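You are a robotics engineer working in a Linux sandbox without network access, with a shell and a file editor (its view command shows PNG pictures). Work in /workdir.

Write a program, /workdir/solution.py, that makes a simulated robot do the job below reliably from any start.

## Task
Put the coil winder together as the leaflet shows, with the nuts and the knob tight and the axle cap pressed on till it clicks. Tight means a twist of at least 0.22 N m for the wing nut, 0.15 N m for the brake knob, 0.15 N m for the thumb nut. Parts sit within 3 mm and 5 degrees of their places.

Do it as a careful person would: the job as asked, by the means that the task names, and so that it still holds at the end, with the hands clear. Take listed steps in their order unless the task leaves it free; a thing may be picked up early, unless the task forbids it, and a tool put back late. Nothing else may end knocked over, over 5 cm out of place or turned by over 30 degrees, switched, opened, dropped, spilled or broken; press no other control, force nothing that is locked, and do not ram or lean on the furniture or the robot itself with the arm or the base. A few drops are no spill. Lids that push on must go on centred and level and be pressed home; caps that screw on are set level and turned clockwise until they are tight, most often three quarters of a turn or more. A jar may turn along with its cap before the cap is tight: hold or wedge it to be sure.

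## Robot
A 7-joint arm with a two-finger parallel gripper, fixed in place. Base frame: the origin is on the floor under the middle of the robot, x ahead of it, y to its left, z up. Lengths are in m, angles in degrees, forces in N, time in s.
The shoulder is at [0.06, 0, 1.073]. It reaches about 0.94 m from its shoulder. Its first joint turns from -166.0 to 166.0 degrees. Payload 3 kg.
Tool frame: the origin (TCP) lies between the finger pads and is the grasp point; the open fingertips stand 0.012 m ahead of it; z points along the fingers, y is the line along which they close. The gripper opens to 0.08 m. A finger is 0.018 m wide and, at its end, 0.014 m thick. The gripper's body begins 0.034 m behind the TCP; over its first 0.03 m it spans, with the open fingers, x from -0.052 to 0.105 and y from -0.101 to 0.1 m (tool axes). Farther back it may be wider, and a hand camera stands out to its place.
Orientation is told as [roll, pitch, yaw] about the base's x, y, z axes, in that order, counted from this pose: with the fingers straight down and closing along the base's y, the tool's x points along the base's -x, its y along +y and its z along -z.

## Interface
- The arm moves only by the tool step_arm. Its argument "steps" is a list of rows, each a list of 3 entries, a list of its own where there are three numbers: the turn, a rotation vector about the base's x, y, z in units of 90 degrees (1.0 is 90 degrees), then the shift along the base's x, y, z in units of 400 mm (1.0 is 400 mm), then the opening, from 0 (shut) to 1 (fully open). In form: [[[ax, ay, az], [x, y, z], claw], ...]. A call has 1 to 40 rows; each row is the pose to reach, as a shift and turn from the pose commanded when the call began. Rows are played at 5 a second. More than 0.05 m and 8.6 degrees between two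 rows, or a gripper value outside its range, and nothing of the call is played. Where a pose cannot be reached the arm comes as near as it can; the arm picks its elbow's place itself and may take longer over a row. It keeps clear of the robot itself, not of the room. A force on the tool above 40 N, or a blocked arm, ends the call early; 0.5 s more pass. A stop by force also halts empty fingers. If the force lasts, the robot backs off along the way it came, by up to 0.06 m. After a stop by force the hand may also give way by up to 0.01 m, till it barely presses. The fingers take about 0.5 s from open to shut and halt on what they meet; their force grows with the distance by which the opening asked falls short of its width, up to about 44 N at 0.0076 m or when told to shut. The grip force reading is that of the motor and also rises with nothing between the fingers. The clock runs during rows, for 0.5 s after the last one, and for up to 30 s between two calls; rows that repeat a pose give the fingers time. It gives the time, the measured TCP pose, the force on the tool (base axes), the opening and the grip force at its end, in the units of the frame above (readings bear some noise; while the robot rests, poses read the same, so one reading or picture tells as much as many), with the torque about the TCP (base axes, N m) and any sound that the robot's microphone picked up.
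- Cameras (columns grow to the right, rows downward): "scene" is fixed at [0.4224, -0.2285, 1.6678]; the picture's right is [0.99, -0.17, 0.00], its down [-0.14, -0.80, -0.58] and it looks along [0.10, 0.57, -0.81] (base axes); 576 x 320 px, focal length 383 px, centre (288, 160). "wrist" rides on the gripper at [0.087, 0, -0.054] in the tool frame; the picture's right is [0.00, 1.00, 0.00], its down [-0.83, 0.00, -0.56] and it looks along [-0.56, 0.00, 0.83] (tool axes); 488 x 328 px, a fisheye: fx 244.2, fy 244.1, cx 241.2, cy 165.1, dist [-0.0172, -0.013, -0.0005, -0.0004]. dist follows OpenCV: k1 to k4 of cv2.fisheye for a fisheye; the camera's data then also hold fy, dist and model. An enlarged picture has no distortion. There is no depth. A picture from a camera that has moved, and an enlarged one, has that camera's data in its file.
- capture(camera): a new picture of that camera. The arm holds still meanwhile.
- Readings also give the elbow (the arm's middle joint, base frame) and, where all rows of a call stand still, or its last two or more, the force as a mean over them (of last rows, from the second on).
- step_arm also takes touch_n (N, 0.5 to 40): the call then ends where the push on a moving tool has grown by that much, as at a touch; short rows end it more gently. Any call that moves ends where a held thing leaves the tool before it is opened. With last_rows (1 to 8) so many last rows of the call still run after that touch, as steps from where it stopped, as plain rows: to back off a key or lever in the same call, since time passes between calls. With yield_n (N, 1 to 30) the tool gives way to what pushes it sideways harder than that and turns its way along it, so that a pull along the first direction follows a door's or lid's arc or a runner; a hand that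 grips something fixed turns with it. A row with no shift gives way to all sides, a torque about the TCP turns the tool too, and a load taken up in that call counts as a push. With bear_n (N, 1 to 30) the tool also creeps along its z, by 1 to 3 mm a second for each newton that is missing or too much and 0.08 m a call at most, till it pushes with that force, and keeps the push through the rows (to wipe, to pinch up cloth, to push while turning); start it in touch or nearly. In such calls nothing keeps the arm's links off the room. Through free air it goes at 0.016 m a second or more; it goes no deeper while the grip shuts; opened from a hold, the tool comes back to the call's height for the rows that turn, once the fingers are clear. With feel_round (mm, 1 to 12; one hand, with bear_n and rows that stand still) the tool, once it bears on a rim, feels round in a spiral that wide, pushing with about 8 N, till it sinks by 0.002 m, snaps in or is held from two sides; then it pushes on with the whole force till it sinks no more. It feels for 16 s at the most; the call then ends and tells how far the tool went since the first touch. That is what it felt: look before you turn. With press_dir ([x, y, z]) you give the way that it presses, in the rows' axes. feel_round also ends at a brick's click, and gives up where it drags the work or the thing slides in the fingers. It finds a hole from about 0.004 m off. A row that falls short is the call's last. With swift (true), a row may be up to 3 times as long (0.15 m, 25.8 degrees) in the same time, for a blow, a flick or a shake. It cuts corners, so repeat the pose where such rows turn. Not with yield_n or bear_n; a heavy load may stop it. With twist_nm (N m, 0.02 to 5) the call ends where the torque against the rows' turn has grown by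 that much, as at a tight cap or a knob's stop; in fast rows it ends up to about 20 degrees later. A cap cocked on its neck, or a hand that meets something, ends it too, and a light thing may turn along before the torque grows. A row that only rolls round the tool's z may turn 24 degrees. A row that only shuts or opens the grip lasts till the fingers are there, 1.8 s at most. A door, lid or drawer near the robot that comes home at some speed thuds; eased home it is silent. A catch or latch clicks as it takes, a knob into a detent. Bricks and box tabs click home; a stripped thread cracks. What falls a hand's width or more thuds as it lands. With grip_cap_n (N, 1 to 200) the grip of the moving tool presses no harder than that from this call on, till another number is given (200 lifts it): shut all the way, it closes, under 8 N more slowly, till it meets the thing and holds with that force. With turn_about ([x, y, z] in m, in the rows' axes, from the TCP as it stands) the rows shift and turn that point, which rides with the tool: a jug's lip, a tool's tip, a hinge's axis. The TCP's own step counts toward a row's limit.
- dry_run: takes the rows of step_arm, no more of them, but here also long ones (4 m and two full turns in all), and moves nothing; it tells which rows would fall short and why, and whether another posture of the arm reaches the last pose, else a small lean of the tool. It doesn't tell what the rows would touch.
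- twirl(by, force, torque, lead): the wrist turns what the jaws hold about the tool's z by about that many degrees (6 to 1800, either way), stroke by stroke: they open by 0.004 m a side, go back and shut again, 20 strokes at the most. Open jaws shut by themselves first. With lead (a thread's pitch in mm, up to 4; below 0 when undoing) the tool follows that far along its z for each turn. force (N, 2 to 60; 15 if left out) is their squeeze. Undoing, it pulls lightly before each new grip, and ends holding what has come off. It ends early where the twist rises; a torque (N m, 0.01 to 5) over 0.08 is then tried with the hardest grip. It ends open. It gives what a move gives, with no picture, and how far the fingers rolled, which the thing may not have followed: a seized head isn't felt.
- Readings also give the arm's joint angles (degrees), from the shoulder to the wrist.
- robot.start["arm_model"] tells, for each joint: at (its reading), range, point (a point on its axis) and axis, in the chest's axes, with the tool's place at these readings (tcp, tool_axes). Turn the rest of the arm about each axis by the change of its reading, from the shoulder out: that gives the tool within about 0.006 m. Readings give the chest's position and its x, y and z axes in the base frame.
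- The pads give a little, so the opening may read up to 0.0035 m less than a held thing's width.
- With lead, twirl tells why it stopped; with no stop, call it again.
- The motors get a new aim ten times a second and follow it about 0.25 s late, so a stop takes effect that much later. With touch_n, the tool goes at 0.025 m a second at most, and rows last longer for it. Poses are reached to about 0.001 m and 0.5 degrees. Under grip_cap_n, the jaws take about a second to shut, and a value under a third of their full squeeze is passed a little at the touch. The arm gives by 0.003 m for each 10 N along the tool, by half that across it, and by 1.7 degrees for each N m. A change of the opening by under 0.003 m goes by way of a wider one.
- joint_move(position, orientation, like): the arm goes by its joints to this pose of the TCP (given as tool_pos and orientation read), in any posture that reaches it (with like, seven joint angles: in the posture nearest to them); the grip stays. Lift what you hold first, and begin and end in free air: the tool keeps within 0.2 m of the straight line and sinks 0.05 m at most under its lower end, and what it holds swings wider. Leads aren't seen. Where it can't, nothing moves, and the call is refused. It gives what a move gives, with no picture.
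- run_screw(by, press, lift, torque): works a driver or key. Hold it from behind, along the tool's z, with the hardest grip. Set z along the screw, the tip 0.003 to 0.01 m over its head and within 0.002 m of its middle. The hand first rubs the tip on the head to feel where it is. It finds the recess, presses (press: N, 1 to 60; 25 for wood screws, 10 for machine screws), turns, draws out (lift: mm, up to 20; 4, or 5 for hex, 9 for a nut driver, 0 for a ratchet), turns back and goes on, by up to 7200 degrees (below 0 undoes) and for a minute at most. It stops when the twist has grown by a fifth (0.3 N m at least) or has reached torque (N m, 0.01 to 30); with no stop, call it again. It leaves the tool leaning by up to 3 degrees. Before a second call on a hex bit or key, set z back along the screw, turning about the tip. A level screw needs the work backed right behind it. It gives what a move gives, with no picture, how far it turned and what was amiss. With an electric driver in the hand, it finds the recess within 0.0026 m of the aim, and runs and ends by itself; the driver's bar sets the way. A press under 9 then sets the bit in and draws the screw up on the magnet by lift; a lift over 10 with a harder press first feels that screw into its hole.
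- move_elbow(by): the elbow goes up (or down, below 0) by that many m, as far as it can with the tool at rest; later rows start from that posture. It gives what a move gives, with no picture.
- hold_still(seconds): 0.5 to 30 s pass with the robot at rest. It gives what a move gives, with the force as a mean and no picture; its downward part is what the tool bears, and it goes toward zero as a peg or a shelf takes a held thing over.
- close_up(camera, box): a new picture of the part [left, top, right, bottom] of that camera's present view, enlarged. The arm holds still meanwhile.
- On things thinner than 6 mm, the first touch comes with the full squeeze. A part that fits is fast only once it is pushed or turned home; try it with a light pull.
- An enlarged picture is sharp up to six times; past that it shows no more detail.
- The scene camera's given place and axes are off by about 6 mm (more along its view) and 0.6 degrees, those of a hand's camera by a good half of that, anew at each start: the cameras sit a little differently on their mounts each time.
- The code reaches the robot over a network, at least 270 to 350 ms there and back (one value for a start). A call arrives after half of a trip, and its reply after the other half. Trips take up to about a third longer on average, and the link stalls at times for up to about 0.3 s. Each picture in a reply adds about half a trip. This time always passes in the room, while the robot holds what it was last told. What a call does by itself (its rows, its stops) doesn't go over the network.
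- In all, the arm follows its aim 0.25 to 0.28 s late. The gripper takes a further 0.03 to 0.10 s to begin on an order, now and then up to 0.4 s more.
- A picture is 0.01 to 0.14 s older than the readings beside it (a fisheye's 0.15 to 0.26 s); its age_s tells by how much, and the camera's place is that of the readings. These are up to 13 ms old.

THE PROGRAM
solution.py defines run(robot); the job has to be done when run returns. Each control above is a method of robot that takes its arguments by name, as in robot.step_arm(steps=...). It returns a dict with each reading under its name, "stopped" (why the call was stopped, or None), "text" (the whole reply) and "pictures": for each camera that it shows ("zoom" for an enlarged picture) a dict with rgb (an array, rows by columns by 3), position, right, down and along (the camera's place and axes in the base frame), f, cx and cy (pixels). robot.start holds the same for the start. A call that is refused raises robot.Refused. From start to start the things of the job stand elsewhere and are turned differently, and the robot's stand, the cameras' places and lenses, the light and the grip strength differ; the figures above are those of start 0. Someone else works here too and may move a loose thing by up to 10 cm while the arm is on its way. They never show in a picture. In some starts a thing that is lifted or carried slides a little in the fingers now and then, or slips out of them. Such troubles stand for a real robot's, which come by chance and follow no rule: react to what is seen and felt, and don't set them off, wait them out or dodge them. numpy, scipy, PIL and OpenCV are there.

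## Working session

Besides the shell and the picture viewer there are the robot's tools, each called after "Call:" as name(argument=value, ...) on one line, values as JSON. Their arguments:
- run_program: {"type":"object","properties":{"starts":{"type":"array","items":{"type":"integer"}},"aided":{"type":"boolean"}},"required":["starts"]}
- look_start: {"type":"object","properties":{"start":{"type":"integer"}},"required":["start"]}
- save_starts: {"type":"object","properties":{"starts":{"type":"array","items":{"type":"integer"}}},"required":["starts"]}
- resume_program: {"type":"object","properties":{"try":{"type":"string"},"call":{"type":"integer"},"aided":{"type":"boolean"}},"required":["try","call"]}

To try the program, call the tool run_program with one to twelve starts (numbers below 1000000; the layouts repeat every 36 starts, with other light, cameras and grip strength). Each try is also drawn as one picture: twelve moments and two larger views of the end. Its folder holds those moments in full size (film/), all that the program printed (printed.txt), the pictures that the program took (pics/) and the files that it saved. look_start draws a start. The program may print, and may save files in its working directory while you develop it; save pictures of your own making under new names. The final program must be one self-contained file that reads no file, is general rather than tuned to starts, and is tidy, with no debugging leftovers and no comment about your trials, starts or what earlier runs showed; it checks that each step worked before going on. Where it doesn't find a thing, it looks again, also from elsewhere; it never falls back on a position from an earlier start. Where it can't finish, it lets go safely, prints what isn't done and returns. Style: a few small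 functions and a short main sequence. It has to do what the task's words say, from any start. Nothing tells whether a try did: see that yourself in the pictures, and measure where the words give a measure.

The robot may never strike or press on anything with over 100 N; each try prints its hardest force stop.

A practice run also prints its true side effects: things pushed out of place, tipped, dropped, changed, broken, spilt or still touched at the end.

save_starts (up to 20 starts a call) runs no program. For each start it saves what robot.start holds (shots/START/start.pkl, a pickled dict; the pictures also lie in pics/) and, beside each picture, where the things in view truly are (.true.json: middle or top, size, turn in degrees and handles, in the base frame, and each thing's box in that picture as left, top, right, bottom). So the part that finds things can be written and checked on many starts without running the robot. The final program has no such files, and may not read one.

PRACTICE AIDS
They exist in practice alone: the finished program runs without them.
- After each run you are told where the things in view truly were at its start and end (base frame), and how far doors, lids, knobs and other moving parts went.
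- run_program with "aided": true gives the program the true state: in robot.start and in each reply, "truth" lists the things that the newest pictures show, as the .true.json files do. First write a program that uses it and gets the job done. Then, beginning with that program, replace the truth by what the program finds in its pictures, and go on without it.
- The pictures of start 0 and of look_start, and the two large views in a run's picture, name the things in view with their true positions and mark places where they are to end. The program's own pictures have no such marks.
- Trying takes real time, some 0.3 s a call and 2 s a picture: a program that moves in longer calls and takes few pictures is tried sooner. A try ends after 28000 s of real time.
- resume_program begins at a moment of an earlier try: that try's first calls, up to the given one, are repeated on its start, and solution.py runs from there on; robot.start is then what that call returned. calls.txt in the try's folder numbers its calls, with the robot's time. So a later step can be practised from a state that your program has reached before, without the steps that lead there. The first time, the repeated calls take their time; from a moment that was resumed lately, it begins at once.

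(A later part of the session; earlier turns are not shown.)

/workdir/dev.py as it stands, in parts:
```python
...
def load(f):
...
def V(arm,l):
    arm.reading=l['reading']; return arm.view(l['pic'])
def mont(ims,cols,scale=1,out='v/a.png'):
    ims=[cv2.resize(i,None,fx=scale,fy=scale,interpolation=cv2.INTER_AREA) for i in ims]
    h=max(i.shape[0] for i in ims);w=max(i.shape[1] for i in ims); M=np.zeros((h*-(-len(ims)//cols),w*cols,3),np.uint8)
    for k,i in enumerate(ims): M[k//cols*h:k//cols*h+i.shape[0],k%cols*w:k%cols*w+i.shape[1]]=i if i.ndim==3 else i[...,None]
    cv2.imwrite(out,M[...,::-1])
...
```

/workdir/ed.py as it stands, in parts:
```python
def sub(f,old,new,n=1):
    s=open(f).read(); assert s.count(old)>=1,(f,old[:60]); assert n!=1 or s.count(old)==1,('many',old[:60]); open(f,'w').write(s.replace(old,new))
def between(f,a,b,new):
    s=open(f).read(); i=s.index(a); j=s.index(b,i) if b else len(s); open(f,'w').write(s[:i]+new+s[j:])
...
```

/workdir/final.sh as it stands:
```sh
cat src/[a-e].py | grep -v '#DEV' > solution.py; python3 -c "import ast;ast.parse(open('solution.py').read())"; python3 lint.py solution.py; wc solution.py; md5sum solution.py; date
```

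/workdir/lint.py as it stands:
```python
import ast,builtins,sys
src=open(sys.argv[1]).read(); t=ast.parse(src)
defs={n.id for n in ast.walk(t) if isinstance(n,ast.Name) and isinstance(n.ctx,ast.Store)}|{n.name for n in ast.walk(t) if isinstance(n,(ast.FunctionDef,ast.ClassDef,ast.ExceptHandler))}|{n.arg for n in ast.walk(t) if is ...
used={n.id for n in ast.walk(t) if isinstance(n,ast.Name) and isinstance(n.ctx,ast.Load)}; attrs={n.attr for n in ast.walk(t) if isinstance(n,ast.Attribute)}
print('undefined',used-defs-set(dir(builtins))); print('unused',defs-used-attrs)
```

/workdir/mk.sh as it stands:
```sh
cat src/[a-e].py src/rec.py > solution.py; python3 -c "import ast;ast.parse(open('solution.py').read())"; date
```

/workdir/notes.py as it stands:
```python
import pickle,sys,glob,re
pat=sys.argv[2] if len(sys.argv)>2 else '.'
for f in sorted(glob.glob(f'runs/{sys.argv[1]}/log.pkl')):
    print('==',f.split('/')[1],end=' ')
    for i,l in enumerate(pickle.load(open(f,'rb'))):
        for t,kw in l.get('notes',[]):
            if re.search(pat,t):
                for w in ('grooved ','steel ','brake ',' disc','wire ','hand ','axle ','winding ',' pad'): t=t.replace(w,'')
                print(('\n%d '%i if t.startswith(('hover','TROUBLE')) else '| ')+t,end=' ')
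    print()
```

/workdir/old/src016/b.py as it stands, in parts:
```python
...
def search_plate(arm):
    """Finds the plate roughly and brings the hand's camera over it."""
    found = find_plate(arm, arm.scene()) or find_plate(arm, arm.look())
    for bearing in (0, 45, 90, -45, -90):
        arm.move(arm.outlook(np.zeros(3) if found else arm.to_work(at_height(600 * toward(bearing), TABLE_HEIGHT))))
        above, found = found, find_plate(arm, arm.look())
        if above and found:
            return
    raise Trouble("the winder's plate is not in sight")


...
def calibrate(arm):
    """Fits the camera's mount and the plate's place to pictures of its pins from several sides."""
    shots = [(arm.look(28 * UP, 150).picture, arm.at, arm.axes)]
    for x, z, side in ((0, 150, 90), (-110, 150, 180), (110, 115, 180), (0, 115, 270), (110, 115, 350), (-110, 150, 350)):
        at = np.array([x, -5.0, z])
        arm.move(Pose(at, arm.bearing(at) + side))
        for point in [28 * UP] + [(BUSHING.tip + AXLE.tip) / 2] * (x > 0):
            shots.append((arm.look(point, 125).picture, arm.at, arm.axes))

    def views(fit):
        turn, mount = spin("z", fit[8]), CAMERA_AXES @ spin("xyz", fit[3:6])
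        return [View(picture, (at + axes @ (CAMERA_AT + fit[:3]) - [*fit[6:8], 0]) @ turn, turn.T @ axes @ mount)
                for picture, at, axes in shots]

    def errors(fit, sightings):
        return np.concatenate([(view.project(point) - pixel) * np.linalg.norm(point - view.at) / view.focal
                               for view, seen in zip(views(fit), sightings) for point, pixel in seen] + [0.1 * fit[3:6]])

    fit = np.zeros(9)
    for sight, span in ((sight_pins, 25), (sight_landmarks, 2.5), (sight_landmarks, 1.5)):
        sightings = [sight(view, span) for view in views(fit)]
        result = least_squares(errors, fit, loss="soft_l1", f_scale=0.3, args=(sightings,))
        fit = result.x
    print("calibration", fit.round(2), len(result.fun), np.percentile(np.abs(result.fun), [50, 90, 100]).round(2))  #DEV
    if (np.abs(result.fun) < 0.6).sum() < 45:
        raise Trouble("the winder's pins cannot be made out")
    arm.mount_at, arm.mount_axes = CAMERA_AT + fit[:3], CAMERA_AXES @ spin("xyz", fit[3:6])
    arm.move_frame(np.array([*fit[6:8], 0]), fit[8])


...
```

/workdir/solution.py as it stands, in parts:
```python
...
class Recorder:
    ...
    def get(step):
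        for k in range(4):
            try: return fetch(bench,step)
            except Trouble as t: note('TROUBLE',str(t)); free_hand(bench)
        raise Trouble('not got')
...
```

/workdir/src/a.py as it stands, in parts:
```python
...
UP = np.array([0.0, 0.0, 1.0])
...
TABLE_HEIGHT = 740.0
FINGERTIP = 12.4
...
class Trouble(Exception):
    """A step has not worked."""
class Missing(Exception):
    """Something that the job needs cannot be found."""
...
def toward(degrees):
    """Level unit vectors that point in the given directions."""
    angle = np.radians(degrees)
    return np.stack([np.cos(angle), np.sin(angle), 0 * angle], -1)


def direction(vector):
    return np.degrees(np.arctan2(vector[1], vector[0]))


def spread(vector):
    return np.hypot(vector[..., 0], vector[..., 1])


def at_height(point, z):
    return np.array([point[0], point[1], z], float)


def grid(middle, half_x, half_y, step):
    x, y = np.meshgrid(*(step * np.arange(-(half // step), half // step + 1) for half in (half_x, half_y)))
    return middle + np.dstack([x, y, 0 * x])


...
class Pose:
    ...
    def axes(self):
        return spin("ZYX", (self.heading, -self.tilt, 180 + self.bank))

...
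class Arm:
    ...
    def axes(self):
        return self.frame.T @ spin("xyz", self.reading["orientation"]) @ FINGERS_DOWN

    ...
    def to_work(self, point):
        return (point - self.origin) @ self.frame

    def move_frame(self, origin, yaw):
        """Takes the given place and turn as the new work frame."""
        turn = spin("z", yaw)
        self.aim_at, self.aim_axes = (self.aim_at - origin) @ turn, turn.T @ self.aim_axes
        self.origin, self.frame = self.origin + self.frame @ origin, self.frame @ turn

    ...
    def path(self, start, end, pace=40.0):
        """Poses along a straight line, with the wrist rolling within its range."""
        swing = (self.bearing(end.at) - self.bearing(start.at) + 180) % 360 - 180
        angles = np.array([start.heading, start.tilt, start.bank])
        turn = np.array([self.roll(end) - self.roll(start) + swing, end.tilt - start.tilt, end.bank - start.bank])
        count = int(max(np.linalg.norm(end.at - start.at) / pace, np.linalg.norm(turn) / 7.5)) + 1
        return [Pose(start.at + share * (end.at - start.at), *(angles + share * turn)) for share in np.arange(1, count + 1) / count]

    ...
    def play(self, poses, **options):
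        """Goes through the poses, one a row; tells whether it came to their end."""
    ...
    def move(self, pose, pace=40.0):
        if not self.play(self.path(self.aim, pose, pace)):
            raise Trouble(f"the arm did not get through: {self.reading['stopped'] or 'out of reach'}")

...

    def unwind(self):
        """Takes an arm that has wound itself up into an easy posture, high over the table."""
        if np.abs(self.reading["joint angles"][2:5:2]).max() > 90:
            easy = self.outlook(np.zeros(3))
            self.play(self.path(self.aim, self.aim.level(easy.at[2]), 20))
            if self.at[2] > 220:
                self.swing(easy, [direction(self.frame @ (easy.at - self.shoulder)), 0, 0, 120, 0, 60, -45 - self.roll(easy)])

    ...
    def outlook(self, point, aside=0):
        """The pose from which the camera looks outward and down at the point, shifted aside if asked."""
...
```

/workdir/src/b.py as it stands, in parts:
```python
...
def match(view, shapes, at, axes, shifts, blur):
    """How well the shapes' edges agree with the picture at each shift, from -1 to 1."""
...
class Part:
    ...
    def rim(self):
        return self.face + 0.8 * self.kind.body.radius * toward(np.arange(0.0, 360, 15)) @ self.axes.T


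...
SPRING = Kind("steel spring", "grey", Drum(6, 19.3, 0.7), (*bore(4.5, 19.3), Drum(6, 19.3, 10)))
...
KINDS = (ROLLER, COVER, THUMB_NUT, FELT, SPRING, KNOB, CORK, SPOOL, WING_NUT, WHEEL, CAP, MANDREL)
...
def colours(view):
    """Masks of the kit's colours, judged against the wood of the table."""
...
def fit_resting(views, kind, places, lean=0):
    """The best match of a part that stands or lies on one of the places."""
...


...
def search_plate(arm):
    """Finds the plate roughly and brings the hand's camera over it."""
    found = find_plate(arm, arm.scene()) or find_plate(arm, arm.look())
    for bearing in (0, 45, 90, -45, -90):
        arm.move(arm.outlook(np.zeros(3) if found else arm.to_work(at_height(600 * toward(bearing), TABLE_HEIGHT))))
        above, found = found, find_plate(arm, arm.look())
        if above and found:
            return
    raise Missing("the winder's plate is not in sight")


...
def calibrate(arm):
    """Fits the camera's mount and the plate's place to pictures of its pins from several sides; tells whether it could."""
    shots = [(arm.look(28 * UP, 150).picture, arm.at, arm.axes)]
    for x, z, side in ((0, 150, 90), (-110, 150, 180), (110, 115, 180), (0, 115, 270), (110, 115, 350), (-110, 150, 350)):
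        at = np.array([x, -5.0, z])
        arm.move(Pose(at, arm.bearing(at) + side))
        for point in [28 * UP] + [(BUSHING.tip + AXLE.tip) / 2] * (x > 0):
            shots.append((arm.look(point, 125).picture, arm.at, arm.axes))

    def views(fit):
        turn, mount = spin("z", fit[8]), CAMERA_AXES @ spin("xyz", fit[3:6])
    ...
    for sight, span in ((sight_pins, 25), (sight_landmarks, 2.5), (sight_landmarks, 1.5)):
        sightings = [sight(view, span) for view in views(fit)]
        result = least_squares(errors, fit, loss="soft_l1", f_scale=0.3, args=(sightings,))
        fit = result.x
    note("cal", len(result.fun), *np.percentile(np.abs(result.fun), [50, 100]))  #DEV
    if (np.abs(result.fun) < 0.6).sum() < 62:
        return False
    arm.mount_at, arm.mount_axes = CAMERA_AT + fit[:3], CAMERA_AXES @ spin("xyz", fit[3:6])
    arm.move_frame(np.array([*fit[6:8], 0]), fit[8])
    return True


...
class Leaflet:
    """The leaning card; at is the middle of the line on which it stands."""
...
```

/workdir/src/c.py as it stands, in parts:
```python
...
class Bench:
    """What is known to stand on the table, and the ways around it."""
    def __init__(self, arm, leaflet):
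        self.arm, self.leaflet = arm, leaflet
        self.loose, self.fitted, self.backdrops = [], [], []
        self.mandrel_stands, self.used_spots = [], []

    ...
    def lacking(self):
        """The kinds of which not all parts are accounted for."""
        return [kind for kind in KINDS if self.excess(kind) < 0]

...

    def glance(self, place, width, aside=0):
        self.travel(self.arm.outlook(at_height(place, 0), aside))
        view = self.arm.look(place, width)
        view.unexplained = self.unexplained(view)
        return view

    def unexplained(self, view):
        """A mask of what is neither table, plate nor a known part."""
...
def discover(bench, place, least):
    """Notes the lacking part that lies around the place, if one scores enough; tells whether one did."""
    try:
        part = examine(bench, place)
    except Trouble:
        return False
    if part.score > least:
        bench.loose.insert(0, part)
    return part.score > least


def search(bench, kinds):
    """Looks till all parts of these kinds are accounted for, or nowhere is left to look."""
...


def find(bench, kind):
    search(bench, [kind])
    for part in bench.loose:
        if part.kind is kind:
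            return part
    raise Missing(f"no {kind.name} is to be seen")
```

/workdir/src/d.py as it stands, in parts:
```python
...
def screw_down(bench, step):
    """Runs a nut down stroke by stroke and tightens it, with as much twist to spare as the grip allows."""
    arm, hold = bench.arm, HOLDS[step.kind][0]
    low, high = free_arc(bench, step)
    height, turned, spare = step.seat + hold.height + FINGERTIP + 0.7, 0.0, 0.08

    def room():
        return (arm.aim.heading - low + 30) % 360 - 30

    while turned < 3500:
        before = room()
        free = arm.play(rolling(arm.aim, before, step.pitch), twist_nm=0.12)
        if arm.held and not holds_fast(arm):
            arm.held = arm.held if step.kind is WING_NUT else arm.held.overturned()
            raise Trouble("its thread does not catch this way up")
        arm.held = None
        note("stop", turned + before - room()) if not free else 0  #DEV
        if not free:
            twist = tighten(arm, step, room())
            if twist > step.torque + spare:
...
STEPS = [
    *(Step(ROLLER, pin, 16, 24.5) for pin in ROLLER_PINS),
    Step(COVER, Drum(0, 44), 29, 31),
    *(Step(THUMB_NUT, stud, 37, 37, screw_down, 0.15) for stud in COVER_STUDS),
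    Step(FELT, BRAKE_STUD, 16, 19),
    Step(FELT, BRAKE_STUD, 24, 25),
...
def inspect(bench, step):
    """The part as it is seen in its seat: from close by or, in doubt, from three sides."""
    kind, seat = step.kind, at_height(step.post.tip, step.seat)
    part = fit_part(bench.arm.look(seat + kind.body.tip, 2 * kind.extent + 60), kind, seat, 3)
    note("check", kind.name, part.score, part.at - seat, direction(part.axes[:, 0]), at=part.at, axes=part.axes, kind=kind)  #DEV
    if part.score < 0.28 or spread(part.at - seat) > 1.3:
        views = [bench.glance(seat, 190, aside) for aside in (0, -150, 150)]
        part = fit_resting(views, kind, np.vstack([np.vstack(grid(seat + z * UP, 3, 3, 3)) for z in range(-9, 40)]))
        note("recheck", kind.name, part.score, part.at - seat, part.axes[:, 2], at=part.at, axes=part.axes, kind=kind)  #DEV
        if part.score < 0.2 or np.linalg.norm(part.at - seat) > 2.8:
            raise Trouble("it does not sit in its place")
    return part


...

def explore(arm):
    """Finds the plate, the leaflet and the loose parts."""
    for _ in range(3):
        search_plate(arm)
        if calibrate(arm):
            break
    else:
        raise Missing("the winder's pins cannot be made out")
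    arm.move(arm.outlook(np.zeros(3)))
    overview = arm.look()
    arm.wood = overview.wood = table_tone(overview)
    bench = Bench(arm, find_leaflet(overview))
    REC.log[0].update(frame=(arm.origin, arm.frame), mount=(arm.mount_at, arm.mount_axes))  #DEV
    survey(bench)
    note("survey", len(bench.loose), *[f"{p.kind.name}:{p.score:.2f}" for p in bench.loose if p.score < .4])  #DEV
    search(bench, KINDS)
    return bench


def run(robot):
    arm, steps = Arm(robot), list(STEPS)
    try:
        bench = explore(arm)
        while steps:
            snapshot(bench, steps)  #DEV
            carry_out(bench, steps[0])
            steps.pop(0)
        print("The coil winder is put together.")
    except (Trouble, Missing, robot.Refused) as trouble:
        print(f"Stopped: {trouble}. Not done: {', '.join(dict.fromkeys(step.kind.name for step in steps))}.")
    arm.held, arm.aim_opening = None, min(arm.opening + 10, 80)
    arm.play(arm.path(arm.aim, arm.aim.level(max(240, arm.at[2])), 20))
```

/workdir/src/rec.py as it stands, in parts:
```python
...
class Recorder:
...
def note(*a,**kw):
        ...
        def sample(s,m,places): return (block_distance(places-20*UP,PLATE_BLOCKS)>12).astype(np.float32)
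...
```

```bash
cd /workdir && python3 notes.py '036_start2[14]*' '^stop|check thumb' | cut -c1-420; cat > /tmp/e.py <<'EOF'
from ed import *
sub(A,'''    def unwind(self):
        """Takes an arm that has wound itself up into an easy posture, high over the table."""
        if np.abs(self.reading["joint angles"][2:5:2]).max() > 90:''','''    def unwind(self, stray=60):
        """Takes an arm that has wound itself up into an easy posture, high over the table."""
        if np.any(np.abs(self.reading["joint angles"][2:5:2]) > (stray, 90)):''')
sub(B,'''        arm.move(arm.outlook(np.zeros(3) if found else arm.to_work(at_height(600 * toward(bearing), TABLE_HEIGHT))))
''','''        spot = np.zeros(3) if found else arm.to_work(at_height(600 * toward(bearing), TABLE_HEIGHT))
        arm.play(arm.path(arm.aim, arm.outlook(spot)))
''')
sub(B,'''    raise Missing("the winder's plate is not in sight")''','''    raise Trouble("the winder's plate is not in sight")''')
sub(B,''' of its pins from several sides; tells whether it could."""
''',''' of its pins from several sides."""
''')
sub(B,'''< 62:
        return False''','''< 62:
        raise Trouble("the winder's pins cannot be made out")''')
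sub(B,'''    arm.move_frame(np.array([*fit[6:8], 0]), fit[8])
    return True
''','''    arm.move_frame(np.array([*fit[6:8], 0]), fit[8])
''')
sub(C,'''    def glance(self, place, width, aside=0):
''','''    def glance(self, place, width, aside=0):
        self.arm.unwind()
''')
sub(C,'''        self.loose, self.fitted, self.backdrops = [], [], []
        self.mandrel_stands, self.used_spots = [], []''','''        self.loose, self.fitted, self.guesses = [], [], []
        self.backdrops, self.mandrel_stands, self.used_spots = [], [], []''')
sub(C,'''    if part.score > least:
        bench.loose.insert(0, part)
    return''','''    (bench.loose if part.score > least else bench.guesses).insert(0, part)
    return''')
between(C,'def find(bench, kind):','    raise Missing(f"no','''def find(bench, kind):
    """A loose part of that kind; if a whole search shows none clearly, the likeliest match is tried."""
    bench.guesses.clear()
    search(bench, [kind])
    if kind in bench.lacking():
        likely = [guess for guess in bench.guesses if guess.kind is kind and guess.score > 0.32]
        bench.loose += sorted(likely, key=lambda guess: guess.score)[-1:]
    for part in bench.loose:
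        if part.kind is kind:
            return part
''')
sub(D,'''    height, turned, spare = step.seat + hold.height + FINGERTIP + 0.7, 0.0, 0.08''','''    height, turned, twist, spare = step.seat + hold.height + FINGERTIP + 0.7, 0.0, 0.0, 0.08''')
sub(D,'''        free = arm.play(rolling''','''        free = twist < 0.1 and arm.play(rolling''')
between(D,'    if part.score < 0.28 or spread','        note("recheck"','''    if part.score < 0.28 or spread(part.at - seat) > (2.3 if kind is SPRING else 1.3):
        views = [bench.glance(seat, 190, aside) for aside in (0, -150, 150)]
        around = np.vstack([np.vstack(grid(seat + z * UP, 3, 3, 3)) for z in range(-9, 40)])
        part = max((fit_resting(views, kind, places) for places in (seat[None], around)), key=lambda fit: fit.score)
''')
between(D,'def explore(arm):','    arm.move(arm.outlook(np.zeros(3)))','''def take_stock(arm):
    """Finds the plate, the leaflet and the loose parts."""
    search_plate(arm)
    arm.unwind(15)
    calibrate(arm)
''')
sub(D,'''def run(robot):''','''def explore(arm):
    for _ in range(4):
        try:
            return take_stock(arm)
        except (Trouble, arm.robot.Refused) as trouble:
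            print(f"While looking around: {trouble}.")
    raise Missing("the table could not be looked over")


def run(robot):''')
EOF
cat ed.py; python3 -c "import sys;sys.path.insert(0,'.');exec(open('/tmp/e.py').read())"; diff -r old/src033 src | grep -c .; grep -n -A14 "^def find(" src/c.py; grep -n -A16 "^def inspect" src/d.py;  grep -n -A16 "^def take_stock" src/d.py
```

```text
== 036_start21 
== 036_start216 | stop 2058.79 | check thumb nut 0.48 [0.2 0.3 0. ] 0.0 | stop 2058.49 | check thumb nut 0.55 [0. 0.1 0. ] 0.0 | stop 2062.29 | stop 1955.64 
== 036_start217 | stop 2093.81 | stop 2486.92 | stop 2860.03 | stop 2951.15 | stop 3322.56 | check thumb nut 0.51 [-0.5 0.3 0. ] 0.0 | stop 2098.24 | stop 2190.99 | stop 2285.03 | check thumb nut 0.5 [-0.4 0.1 0. ] 0.0 | stop 2070.76 | stop 1972.11 
== 036_start218 | stop 2097.74 | stop 2191.78 | stop 2251.78 | check thumb nut 0.45 [ 0.2 -0.1 0. ] 0.0 | stop 2079.06 | stop 2104.71 | check thumb nut 0.48 [-0.1 -0.1 0. ] 0.0 | stop 2062.52 | stop 1973.18 
== 036_start241 | stop 2126.48 | check thumb nut 0.46 [0.1 0.4 0. ] 0.0 | stop 2063.27 | check thumb nut 0.56 [0.1 0.1 0. ] 0.0 | stop 2067.51 | stop 1953.34 
def sub(f,old,new,n=1):
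    s=open(f).read(); assert s.count(old)>=1,(f,old[:60]); assert n!=1 or s.count(old)==1,('many',old[:60]); open(f,'w').write(s.replace(old,new))
def between(f,a,b,new):
    s=open(f).read(); i=s.index(a); j=s.index(b,i) if b else len(s); open(f,'w').write(s[:i]+new+s[j:])
A,B,C,D=['src/%s.py'%x for x in 'abcd']
131
257:def find(bench, kind):
258-    """A loose part of that kind; if a whole search shows none clearly, the likeliest match is tried."""
259-    bench.guesses.clear()
260-    search(bench, [kind])
261-    if kind in bench.lacking():
262-        likely = [guess for guess in bench.guesses if guess.kind is kind and guess.score > 0.32]
263-        bench.loose += sorted(likely, key=lambda guess: guess.score)[-1:]
264-    for part in bench.loose:
265-        if part.kind is kind:
266-            return part
267-    raise Missing(f"no {kind.name} is to be seen")
484:def inspect(bench, step):
485-    """The part as it is seen in its seat: from close by or, in doubt, from three sides."""
486-    kind, seat = step.kind, at_height(step.post.tip, step.seat)
487-    part = fit_part(bench.arm.look(seat + kind.body.tip, 2 * kind.extent + 60), kind, seat, 3)
488-    note("check", kind.name, part.score, part.at - seat, direction(part.axes[:, 0]), at=part.at, axes=part.axes, kind=kind)  #DEV
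489-    if part.score < 0.28 or spread(part.at - seat) > (2.3 if kind is SPRING else 1.3):
490-        views = [bench.glance(seat, 190, aside) for aside in (0, -150, 150)]
491-        around = np.vstack([np.vstack(grid(seat + z * UP, 3, 3, 3)) for z in range(-9, 40)])
492-        part = max((fit_resting(views, kind, places) for places in (seat[None], around)), key=lambda fit: fit.score)
493-        note("recheck", kind.name, part.score, part.at - seat, part.axes[:, 2], at=part.at, axes=part.axes, kind=kind)  #DEV
494-        if part.score < 0.2 or np.linalg.norm(part.at - seat) > 2.8:
495-            raise Trouble("it does not sit in its place")
496-    return part
497-
498-
499-def free_hand(bench):
500-    """Puts down what the hand still holds, and lifts the hand clear."""
528:def take_stock(arm):
529-    """Finds the plate, the leaflet and the loose parts."""
530-    search_plate(arm)
531-    arm.unwind(15)
532-    calibrate(arm)
533-    arm.move(arm.outlook(np.zeros(3)))
534-    overview = arm.look()
535-    arm.wood = overview.wood = table_tone(overview)
536-    bench = Bench(arm, find_leaflet(overview))
537-    REC.log[0].update(frame=(arm.origin, arm.frame), mount=(arm.mount_at, arm.mount_axes))  #DEV
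538-    survey(bench)
539-    note("survey", len(bench.loose), *[f"{p.kind.name}:{p.score:.2f}" for p in bench.loose if p.score < .4])  #DEV
540-    search(bench, KINDS)
541-    return bench
542-
543-
544-def explore(arm):
```

```bash
cd /workdir && cat > margins.py <<'EOF'
import pickle,glob,re,sys,numpy as np,collections
S=collections.defaultdict(list)
for f in sorted(glob.glob('runs/*/log.pkl')):
    if f<'runs/'+sys.argv[1]: continue
    for l in pickle.load(open(f,'rb')):
        for t,kw in l.get('notes',[]):
            m=re.match(r'(hover|check|held|recheck) ([a-z ]+) (-?[\d.]+) \[(.*?)\]',t)
            if m: S[m[1],m[2]].append((float(m[3]),float(np.linalg.norm([float(x) for x in m[4].split()]))))
            m=re.match(r'(cal|pull) (-?[\d.]+)',t)
            if m: S[m[1],''].append((float(m[2]),0))
for k in sorted(S):
    a=np.array(S[k]); print(*k,len(a),'low',np.sort(a[:,0])[:5],'med',np.median(a[:,0]).round(2),'off',np.sort(a[:,1])[-4:].round(1))
EOF
python3 margins.py 028; python3 - <<'EOF'
exec(open('dev.py').read())
arm,L=load('runs/036_start29/log.pkl')
G=[l for l in L if 'pic' in l and l['stack'][-3:]==['inspect','glance','look']][-3:]
snap=[l['snap'] for l in L if 'snap' in l][-1]; K={k.name:k for k in KINDS}; P=lambda ps:[Part(K[n],np.array(a),np.array(x),s,e) for n,a,x,s,e in ps]
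b=Bench(arm,Leaflet(*map(np.array,snap['leaflet']))); b.fitted=P(snap['fitted']); views=[V(arm,l) for l in G]
for v in views: v.unexplained=b.unexplained(v)
for z in (23,28,30,31,32,33,34,36,40,50,58):
    p=fit_resting(views,SPRING,np.array([[-74,0,z*1.]])); print(z,round(p.score,2),p.at)
mont([v.rgb for v in views],3,.8)
EOF
```

```text
cal  37 low [81. 81. 83. 83. 83.] med 83.0 off [0. 0. 0. 0.]
check axle cap 24 low [0.4  0.43 0.46 0.48 0.49] med 0.6 off [0.6 0.6 0.7 0.7]
check brake knob 25 low [0.26 0.27 0.28 0.3  0.31] med 0.34 off [0.4 0.4 0.5 0.6]
check cork disc 24 low [0.45 0.48 0.5  0.5  0.51] med 0.55 off [0.6 0.6 0.8 0.8]
check felt pad 54 low [0.39 0.44 0.45 0.46 0.47] med 0.55 off [0.7 0.8 0.8 0.8]
check grooved roller 130 low [0.49 0.5  0.5  0.51 0.51] med 0.59 off [0.6 0.6 0.6 0.8]
check hand wheel 24 low [0.35 0.35 0.35 0.36 0.37] med 0.4 off [0.5 0.6 0.6 0.7]
check roller cover 27 low [0.56 0.57 0.57 0.58 0.58] med 0.61 off [0.8 0.9 0.9 1. ]
check steel spring 27 low [0.35 0.35 0.35 0.35 0.36] med 0.42 off [1.1 1.2 1.2 1.8]
check thumb nut 53 low [0.42 0.45 0.45 0.45 0.46] med 0.5 off [0.6 0.6 0.7 0.7]
check winding mandrel 42 low [0.03 0.04 0.04 0.05 0.05] med 0.47 off [0.8 0.8 1.4 1.7]
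check wing nut 24 low [0.28 0.31 0.33 0.34 0.35] med 0.38 off [0.5 0.5 0.6 0.8]
check wire spool 24 low [0.49 0.49 0.49 0.5  0.5 ] med 0.52 off [0.7 0.7 0.7 0.9]
held axle cap 50 low [0.27 0.27 0.28 0.28 0.28] med 0.32 off [0.9 0.9 1.  1. ]
held brake knob 71 low [0.28 0.29 0.3  0.3  0.3 ] med 0.4 off [0.6 0.7 0.8 0.9]
held cork disc 50 low [0.31 0.32 0.34 0.34 0.35] med 0.42 off [0.8 1.  1.5 1.8]
held felt pad 110 low [0.12 0.34 0.35 0.35 0.36] med 0.44 off [1.3 1.3 1.4 1.4]
held grooved roller 267 low [0.31 0.33 0.36 0.38 0.4 ] med 0.52 off [0.7 0.8 0.8 1.9]
held hand wheel 50 low [0.21 0.27 0.27 0.28 0.28] med 0.33 off [0.5 0.6 0.9 3. ]
held roller cover 56 low [0.46 0.48 0.48 0.48 0.51] med 0.57 off [0.7 0.7 0.7 0.8]
held steel spring 62 low [0.24 0.32 0.32 0.33 0.33] med 0.37 off [1.2 1.2 1.4 1.4]
held thumb nut 112 low [0.39 0.39 0.4  0.41 0.41] med 0.52 off [0.7 0.7 0.7 0.8]
held winding mandrel 98 low [0.02 0.07 0.08 0.08 0.09] med 0.32 off [10.8 14.3 15.3 16.6]
held wing nut 50 low [0.12 0.19 0.28 0.31 0.32] med 0.4 off [0.5 0.6 0.6 1.1]
held wire spool 50 low [0.34 0.4  0.4  0.41 0.41] med 0.46 off [0.6 0.6 0.8 1.2]
hover axle cap 26 low [0.58 0.59 0.6  0.6  0.6 ] med 0.65 off [0.9 1.  1.  1.1]
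hover brake knob 50 low [0.32 0.32 0.33 0.33 0.33] med 0.37 off [1.3 1.3 1.3 1.6]
hover cork disc 29 low [0.54 0.55 0.56 0.58 0.58] med 0.62 off [1.1 1.1 1.5 2.5]
hover felt pad 59 low [0.54 0.55 0.56 0.56 0.57] med 0.63 off [0.9 1.  1.1 1.1]
hover grooved roller 144 low [0.48 0.49 0.49 0.5  0.51] med 0.62 off [1.  2.2 2.8 3.4]
hover hand wheel 33 low [0.37 0.37 0.38 0.4  0.4 ] med 0.46 off [0.9 0.9 1.2 2.3]
hover roller cover 32 low [0.73 0.73 0.75 0.76 0.76] med 0.81 off [0.8 0.8 0.9 1.1]
hover steel spring 34 low [0.37 0.38 0.39 0.4  0.4 ] med 0.48 off [0.8 0.9 1.  1.2]
hover thumb nut 63 low [0.44 0.44 0.45 0.46 0.47] med 0.54 off [0.9 0.9 1.  1. ]
hover winding mandrel 37 low [0.14 0.3  0.41 0.44 0.48] med 0.53 off [0.8 0.9 1.3 1.7]
hover wing nut 35 low [0.43 0.44 0.5  0.51 0.51] med 0.55 off [1.  1.1 1.2 1.5]
hover wire spool 27 low [0.03 0.56 0.57 0.58 0.59] med 0.61 off [0.7 0.7 0.7 5.5]
pull  107 low [-0.2  0.3  0.7  1.4  3.9] med 7.6 off [0. 0. 0. 0.]
recheck brake knob 3 low [0.51 0.57 0.62] med 0.57 off [1.  1.1 2. ]
recheck steel spring 1 low [0.23] med 0.23 off [9.]
recheck winding mandrel 11 low [0.06 0.07 0.07 0.08 0.08] med 0.08 off [ 7.5  9.3 29.8 33.2]
recheck wing nut 1 low [0.33] med 0.33 off [1.1]
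23 0.23 [-74.    0.8  23. ]
28 0.23 [-74.    0.8  28. ]
30 0.29 [-74.4   0.8  30. ]
31 0.35 [-74.4   0.4  31. ]
32 0.36 [-74.4   0.4  32. ]
33 0.35 [-74.4   0.   33. ]
34 0.32 [-74.   0.  34.]
36 0.21 [-74.   0.  36.]
40 0.09 [-70.5  -1.1  40. ]
50 0.09 [-82.1  -5.9  50. ]
58 0.07 [-85.6  -8.6  58. ]
```

View /workdir/v/a.png

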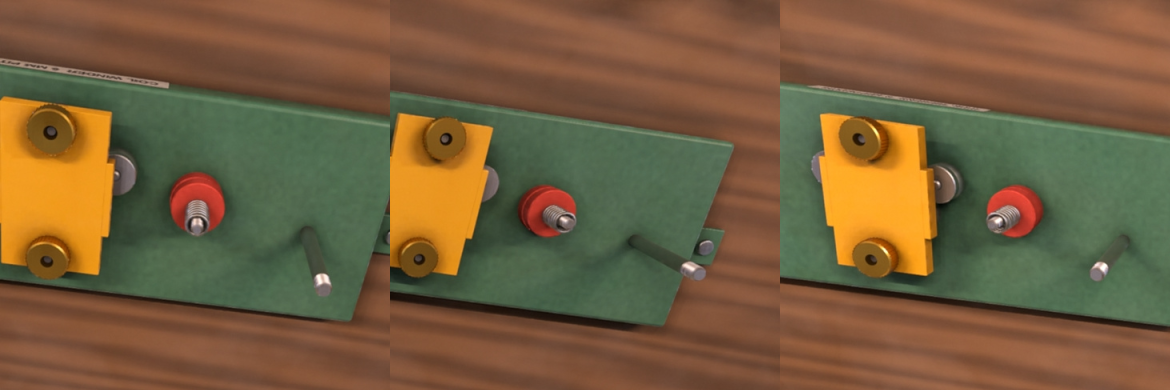

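```bash
cd /workdir && cat > t22.py <<'EOF'
from dev import *
import collections
from multiprocessing import Pool
K={k.name:k for k in KINDS}; P=lambda ps:[Part(K[n],np.array(a),np.array(x),s,e) for n,a,x,s,e in ps]
def job(f):
    arm,L=load(f); out=[]; txt=[]
    T={t['name']:t for t in L[0]['r'].get('truth') or []}; yaw0=direction(arm.frame[:,0]); snaps=[l for l in L if 'snap' in l]
    if snaps:
        for p in P(snaps[0]['snap']['loose']):
            if p.kind.period and p.kind.name in T: out.append(('yaw '+p.kind.name,-abs((direction(p.axes[:,0])+yaw0-T[p.kind.name]['yaw']+p.kind.period/2)%p.kind.period-p.kind.period/2)))
            out.append(('survey '+p.kind.name,p.score))
    for l in L:
        for t,kw in l.get('notes',[]):
            if t.startswith('hover') and kw:
                v=V(arm,l); p=Part(K[kw['kind']],kw['at'],kw['axes']); out.append(('colour '+kw['kind'],v.sample(colours(v)[p.kind.colour],p.rim()[None]).mean()))
            if t.startswith(('recheck brake','recheck wing')):
                snap=[s for s in snaps if s['i']<l['i']][-1]['snap']; b=Bench(arm,None); b.fitted=P(snap['fitted']); views=[V(arm,x) for x in [x for x in L[:l['i']+1] if 'pic' in x][-3:]]
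                for v in views: v.unexplained=b.unexplained(v)
                st=[s for s in STEPS if s.kind.name==kw['kind']][0]
                txt.append(f"{f} {kw['kind']} "+' '.join(f'{z}:{fit_resting(views,st.kind,at_height(st.post.tip,st.seat+z)[None]).score:.2f}' for z in (-2,-1,0,1,2,3,4,6)))
    return out,txt
if __name__=='__main__':
    S=collections.defaultdict(list)
    for out,txt in Pool(2).map(job,sorted(glob.glob('runs/028*/log.pkl')+glob.glob('runs/03[3-9]*/log.pkl'))):
        for k,v in out: S[k].append(v)
        for t in txt: print(t)
    for k in sorted(S): print(k,len(S[k]),np.sort(S[k])[:6],np.median(S[k]).round(2))
EOF
python3 t22.py
```

```text
runs/028_start5/log.pkl wing nut -2:0.25 -1:0.33 0:0.32 1:0.23 2:0.20 3:0.17 4:0.13 6:0.14
runs/028_start9/log.pkl brake knob -2:0.45 -1:0.52 0:0.59 1:0.56 2:0.51 3:0.46 4:0.42 6:0.31
runs/033_start39/log.pkl brake knob -2:0.41 -1:0.48 0:0.57 1:0.56 2:0.51 3:0.44 4:0.39 6:0.30
runs/036_start218/log.pkl brake knob -2:0.49 -1:0.55 0:0.63 1:0.61 2:0.55 3:0.49 4:0.42 6:0.32
colour axle cap 26 [0.7  0.79 0.86 0.87 0.89 0.89] 0.98
colour brake knob 50 [1. 1. 1. 1. 1. 1.] 1.0
colour cork disc 29 [0.73 0.83 1.   1.   1.   1.  ] 1.0
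colour felt pad 59 [1. 1. 1. 1. 1. 1.] 1.0
colour grooved roller 144 [1. 1. 1. 1. 1. 1.] 1.0
colour hand wheel 33 [0.9  0.92 0.96 0.96 0.96 0.96] 1.0
colour roller cover 32 [1. 1. 1. 1. 1. 1.] 1.0
colour steel spring 34 [1. 1. 1. 1. 1. 1.] 1.0
colour thumb nut 63 [0.54 1.   1.   1.   1.   1.  ] 1.0
colour winding mandrel 37 [0.   0.69 0.83 0.83 0.83 0.83] 0.88
colour wing nut 35 [1. 1. 1. 1. 1. 1.] 1.0
colour wire spool 27 [0. 1. 1. 1. 1. 1.] 1.0
survey axle cap 34 [0.36 0.64 0.66 0.66 0.67 0.67] 0.72
survey brake knob 33 [0.42 0.49 0.49 0.49 0.49 0.5 ] 0.53
survey cork disc 33 [0.6  0.6  0.62 0.63 0.63 0.64] 0.66
survey felt pad 66 [0.55 0.58 0.58 0.58 0.6  0.6 ] 0.65
survey grooved roller 165 [0.55 0.56 0.56 0.57 0.58 0.58] 0.64
survey hand wheel 33 [0.4  0.41 0.43 0.43 0.44 0.45] 0.51
survey roller cover 33 [0.68 0.71 0.72 0.72 0.73 0.74] 0.76
survey steel spring 33 [0.36 0.37 0.38 0.38 0.4  0.4 ] 0.44
survey thumb nut 66 [0.51 0.52 0.52 0.52 0.53 0.53] 0.57
survey winding mandrel 27 [0.4  0.4  0.44 0.45 0.45 0.46] 0.5
survey wing nut 33 [0.5  0.51 0.52 0.52 0.52 0.53] 0.56
survey wire spool 33 [0.58 0.58 0.6  0.61 0.62 0.63] 0.67
yaw hand wheel 33 [-171.51 -155.48   -2.52   -2.06   -2.04   -1.96] -0.57
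yaw roller cover 33 [-0.58 -0.56 -0.54 -0.53 -0.51 -0.51] -0.44
yaw wing nut 33 [-1.04 -1.03 -0.98 -0.59 -0.57 -0.56] -0.46
```

```bash
cd /workdir && cp -r src old/src037 && sh final.sh && sh mk.sh
```

```text
undefined set()
unused {None, '_', '__init__'}
 1539  9061 70908 solution.py
6ba027a8a183f61cb7437b877c91f3cd  solution.py
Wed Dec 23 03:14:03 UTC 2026
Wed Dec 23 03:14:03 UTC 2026
```

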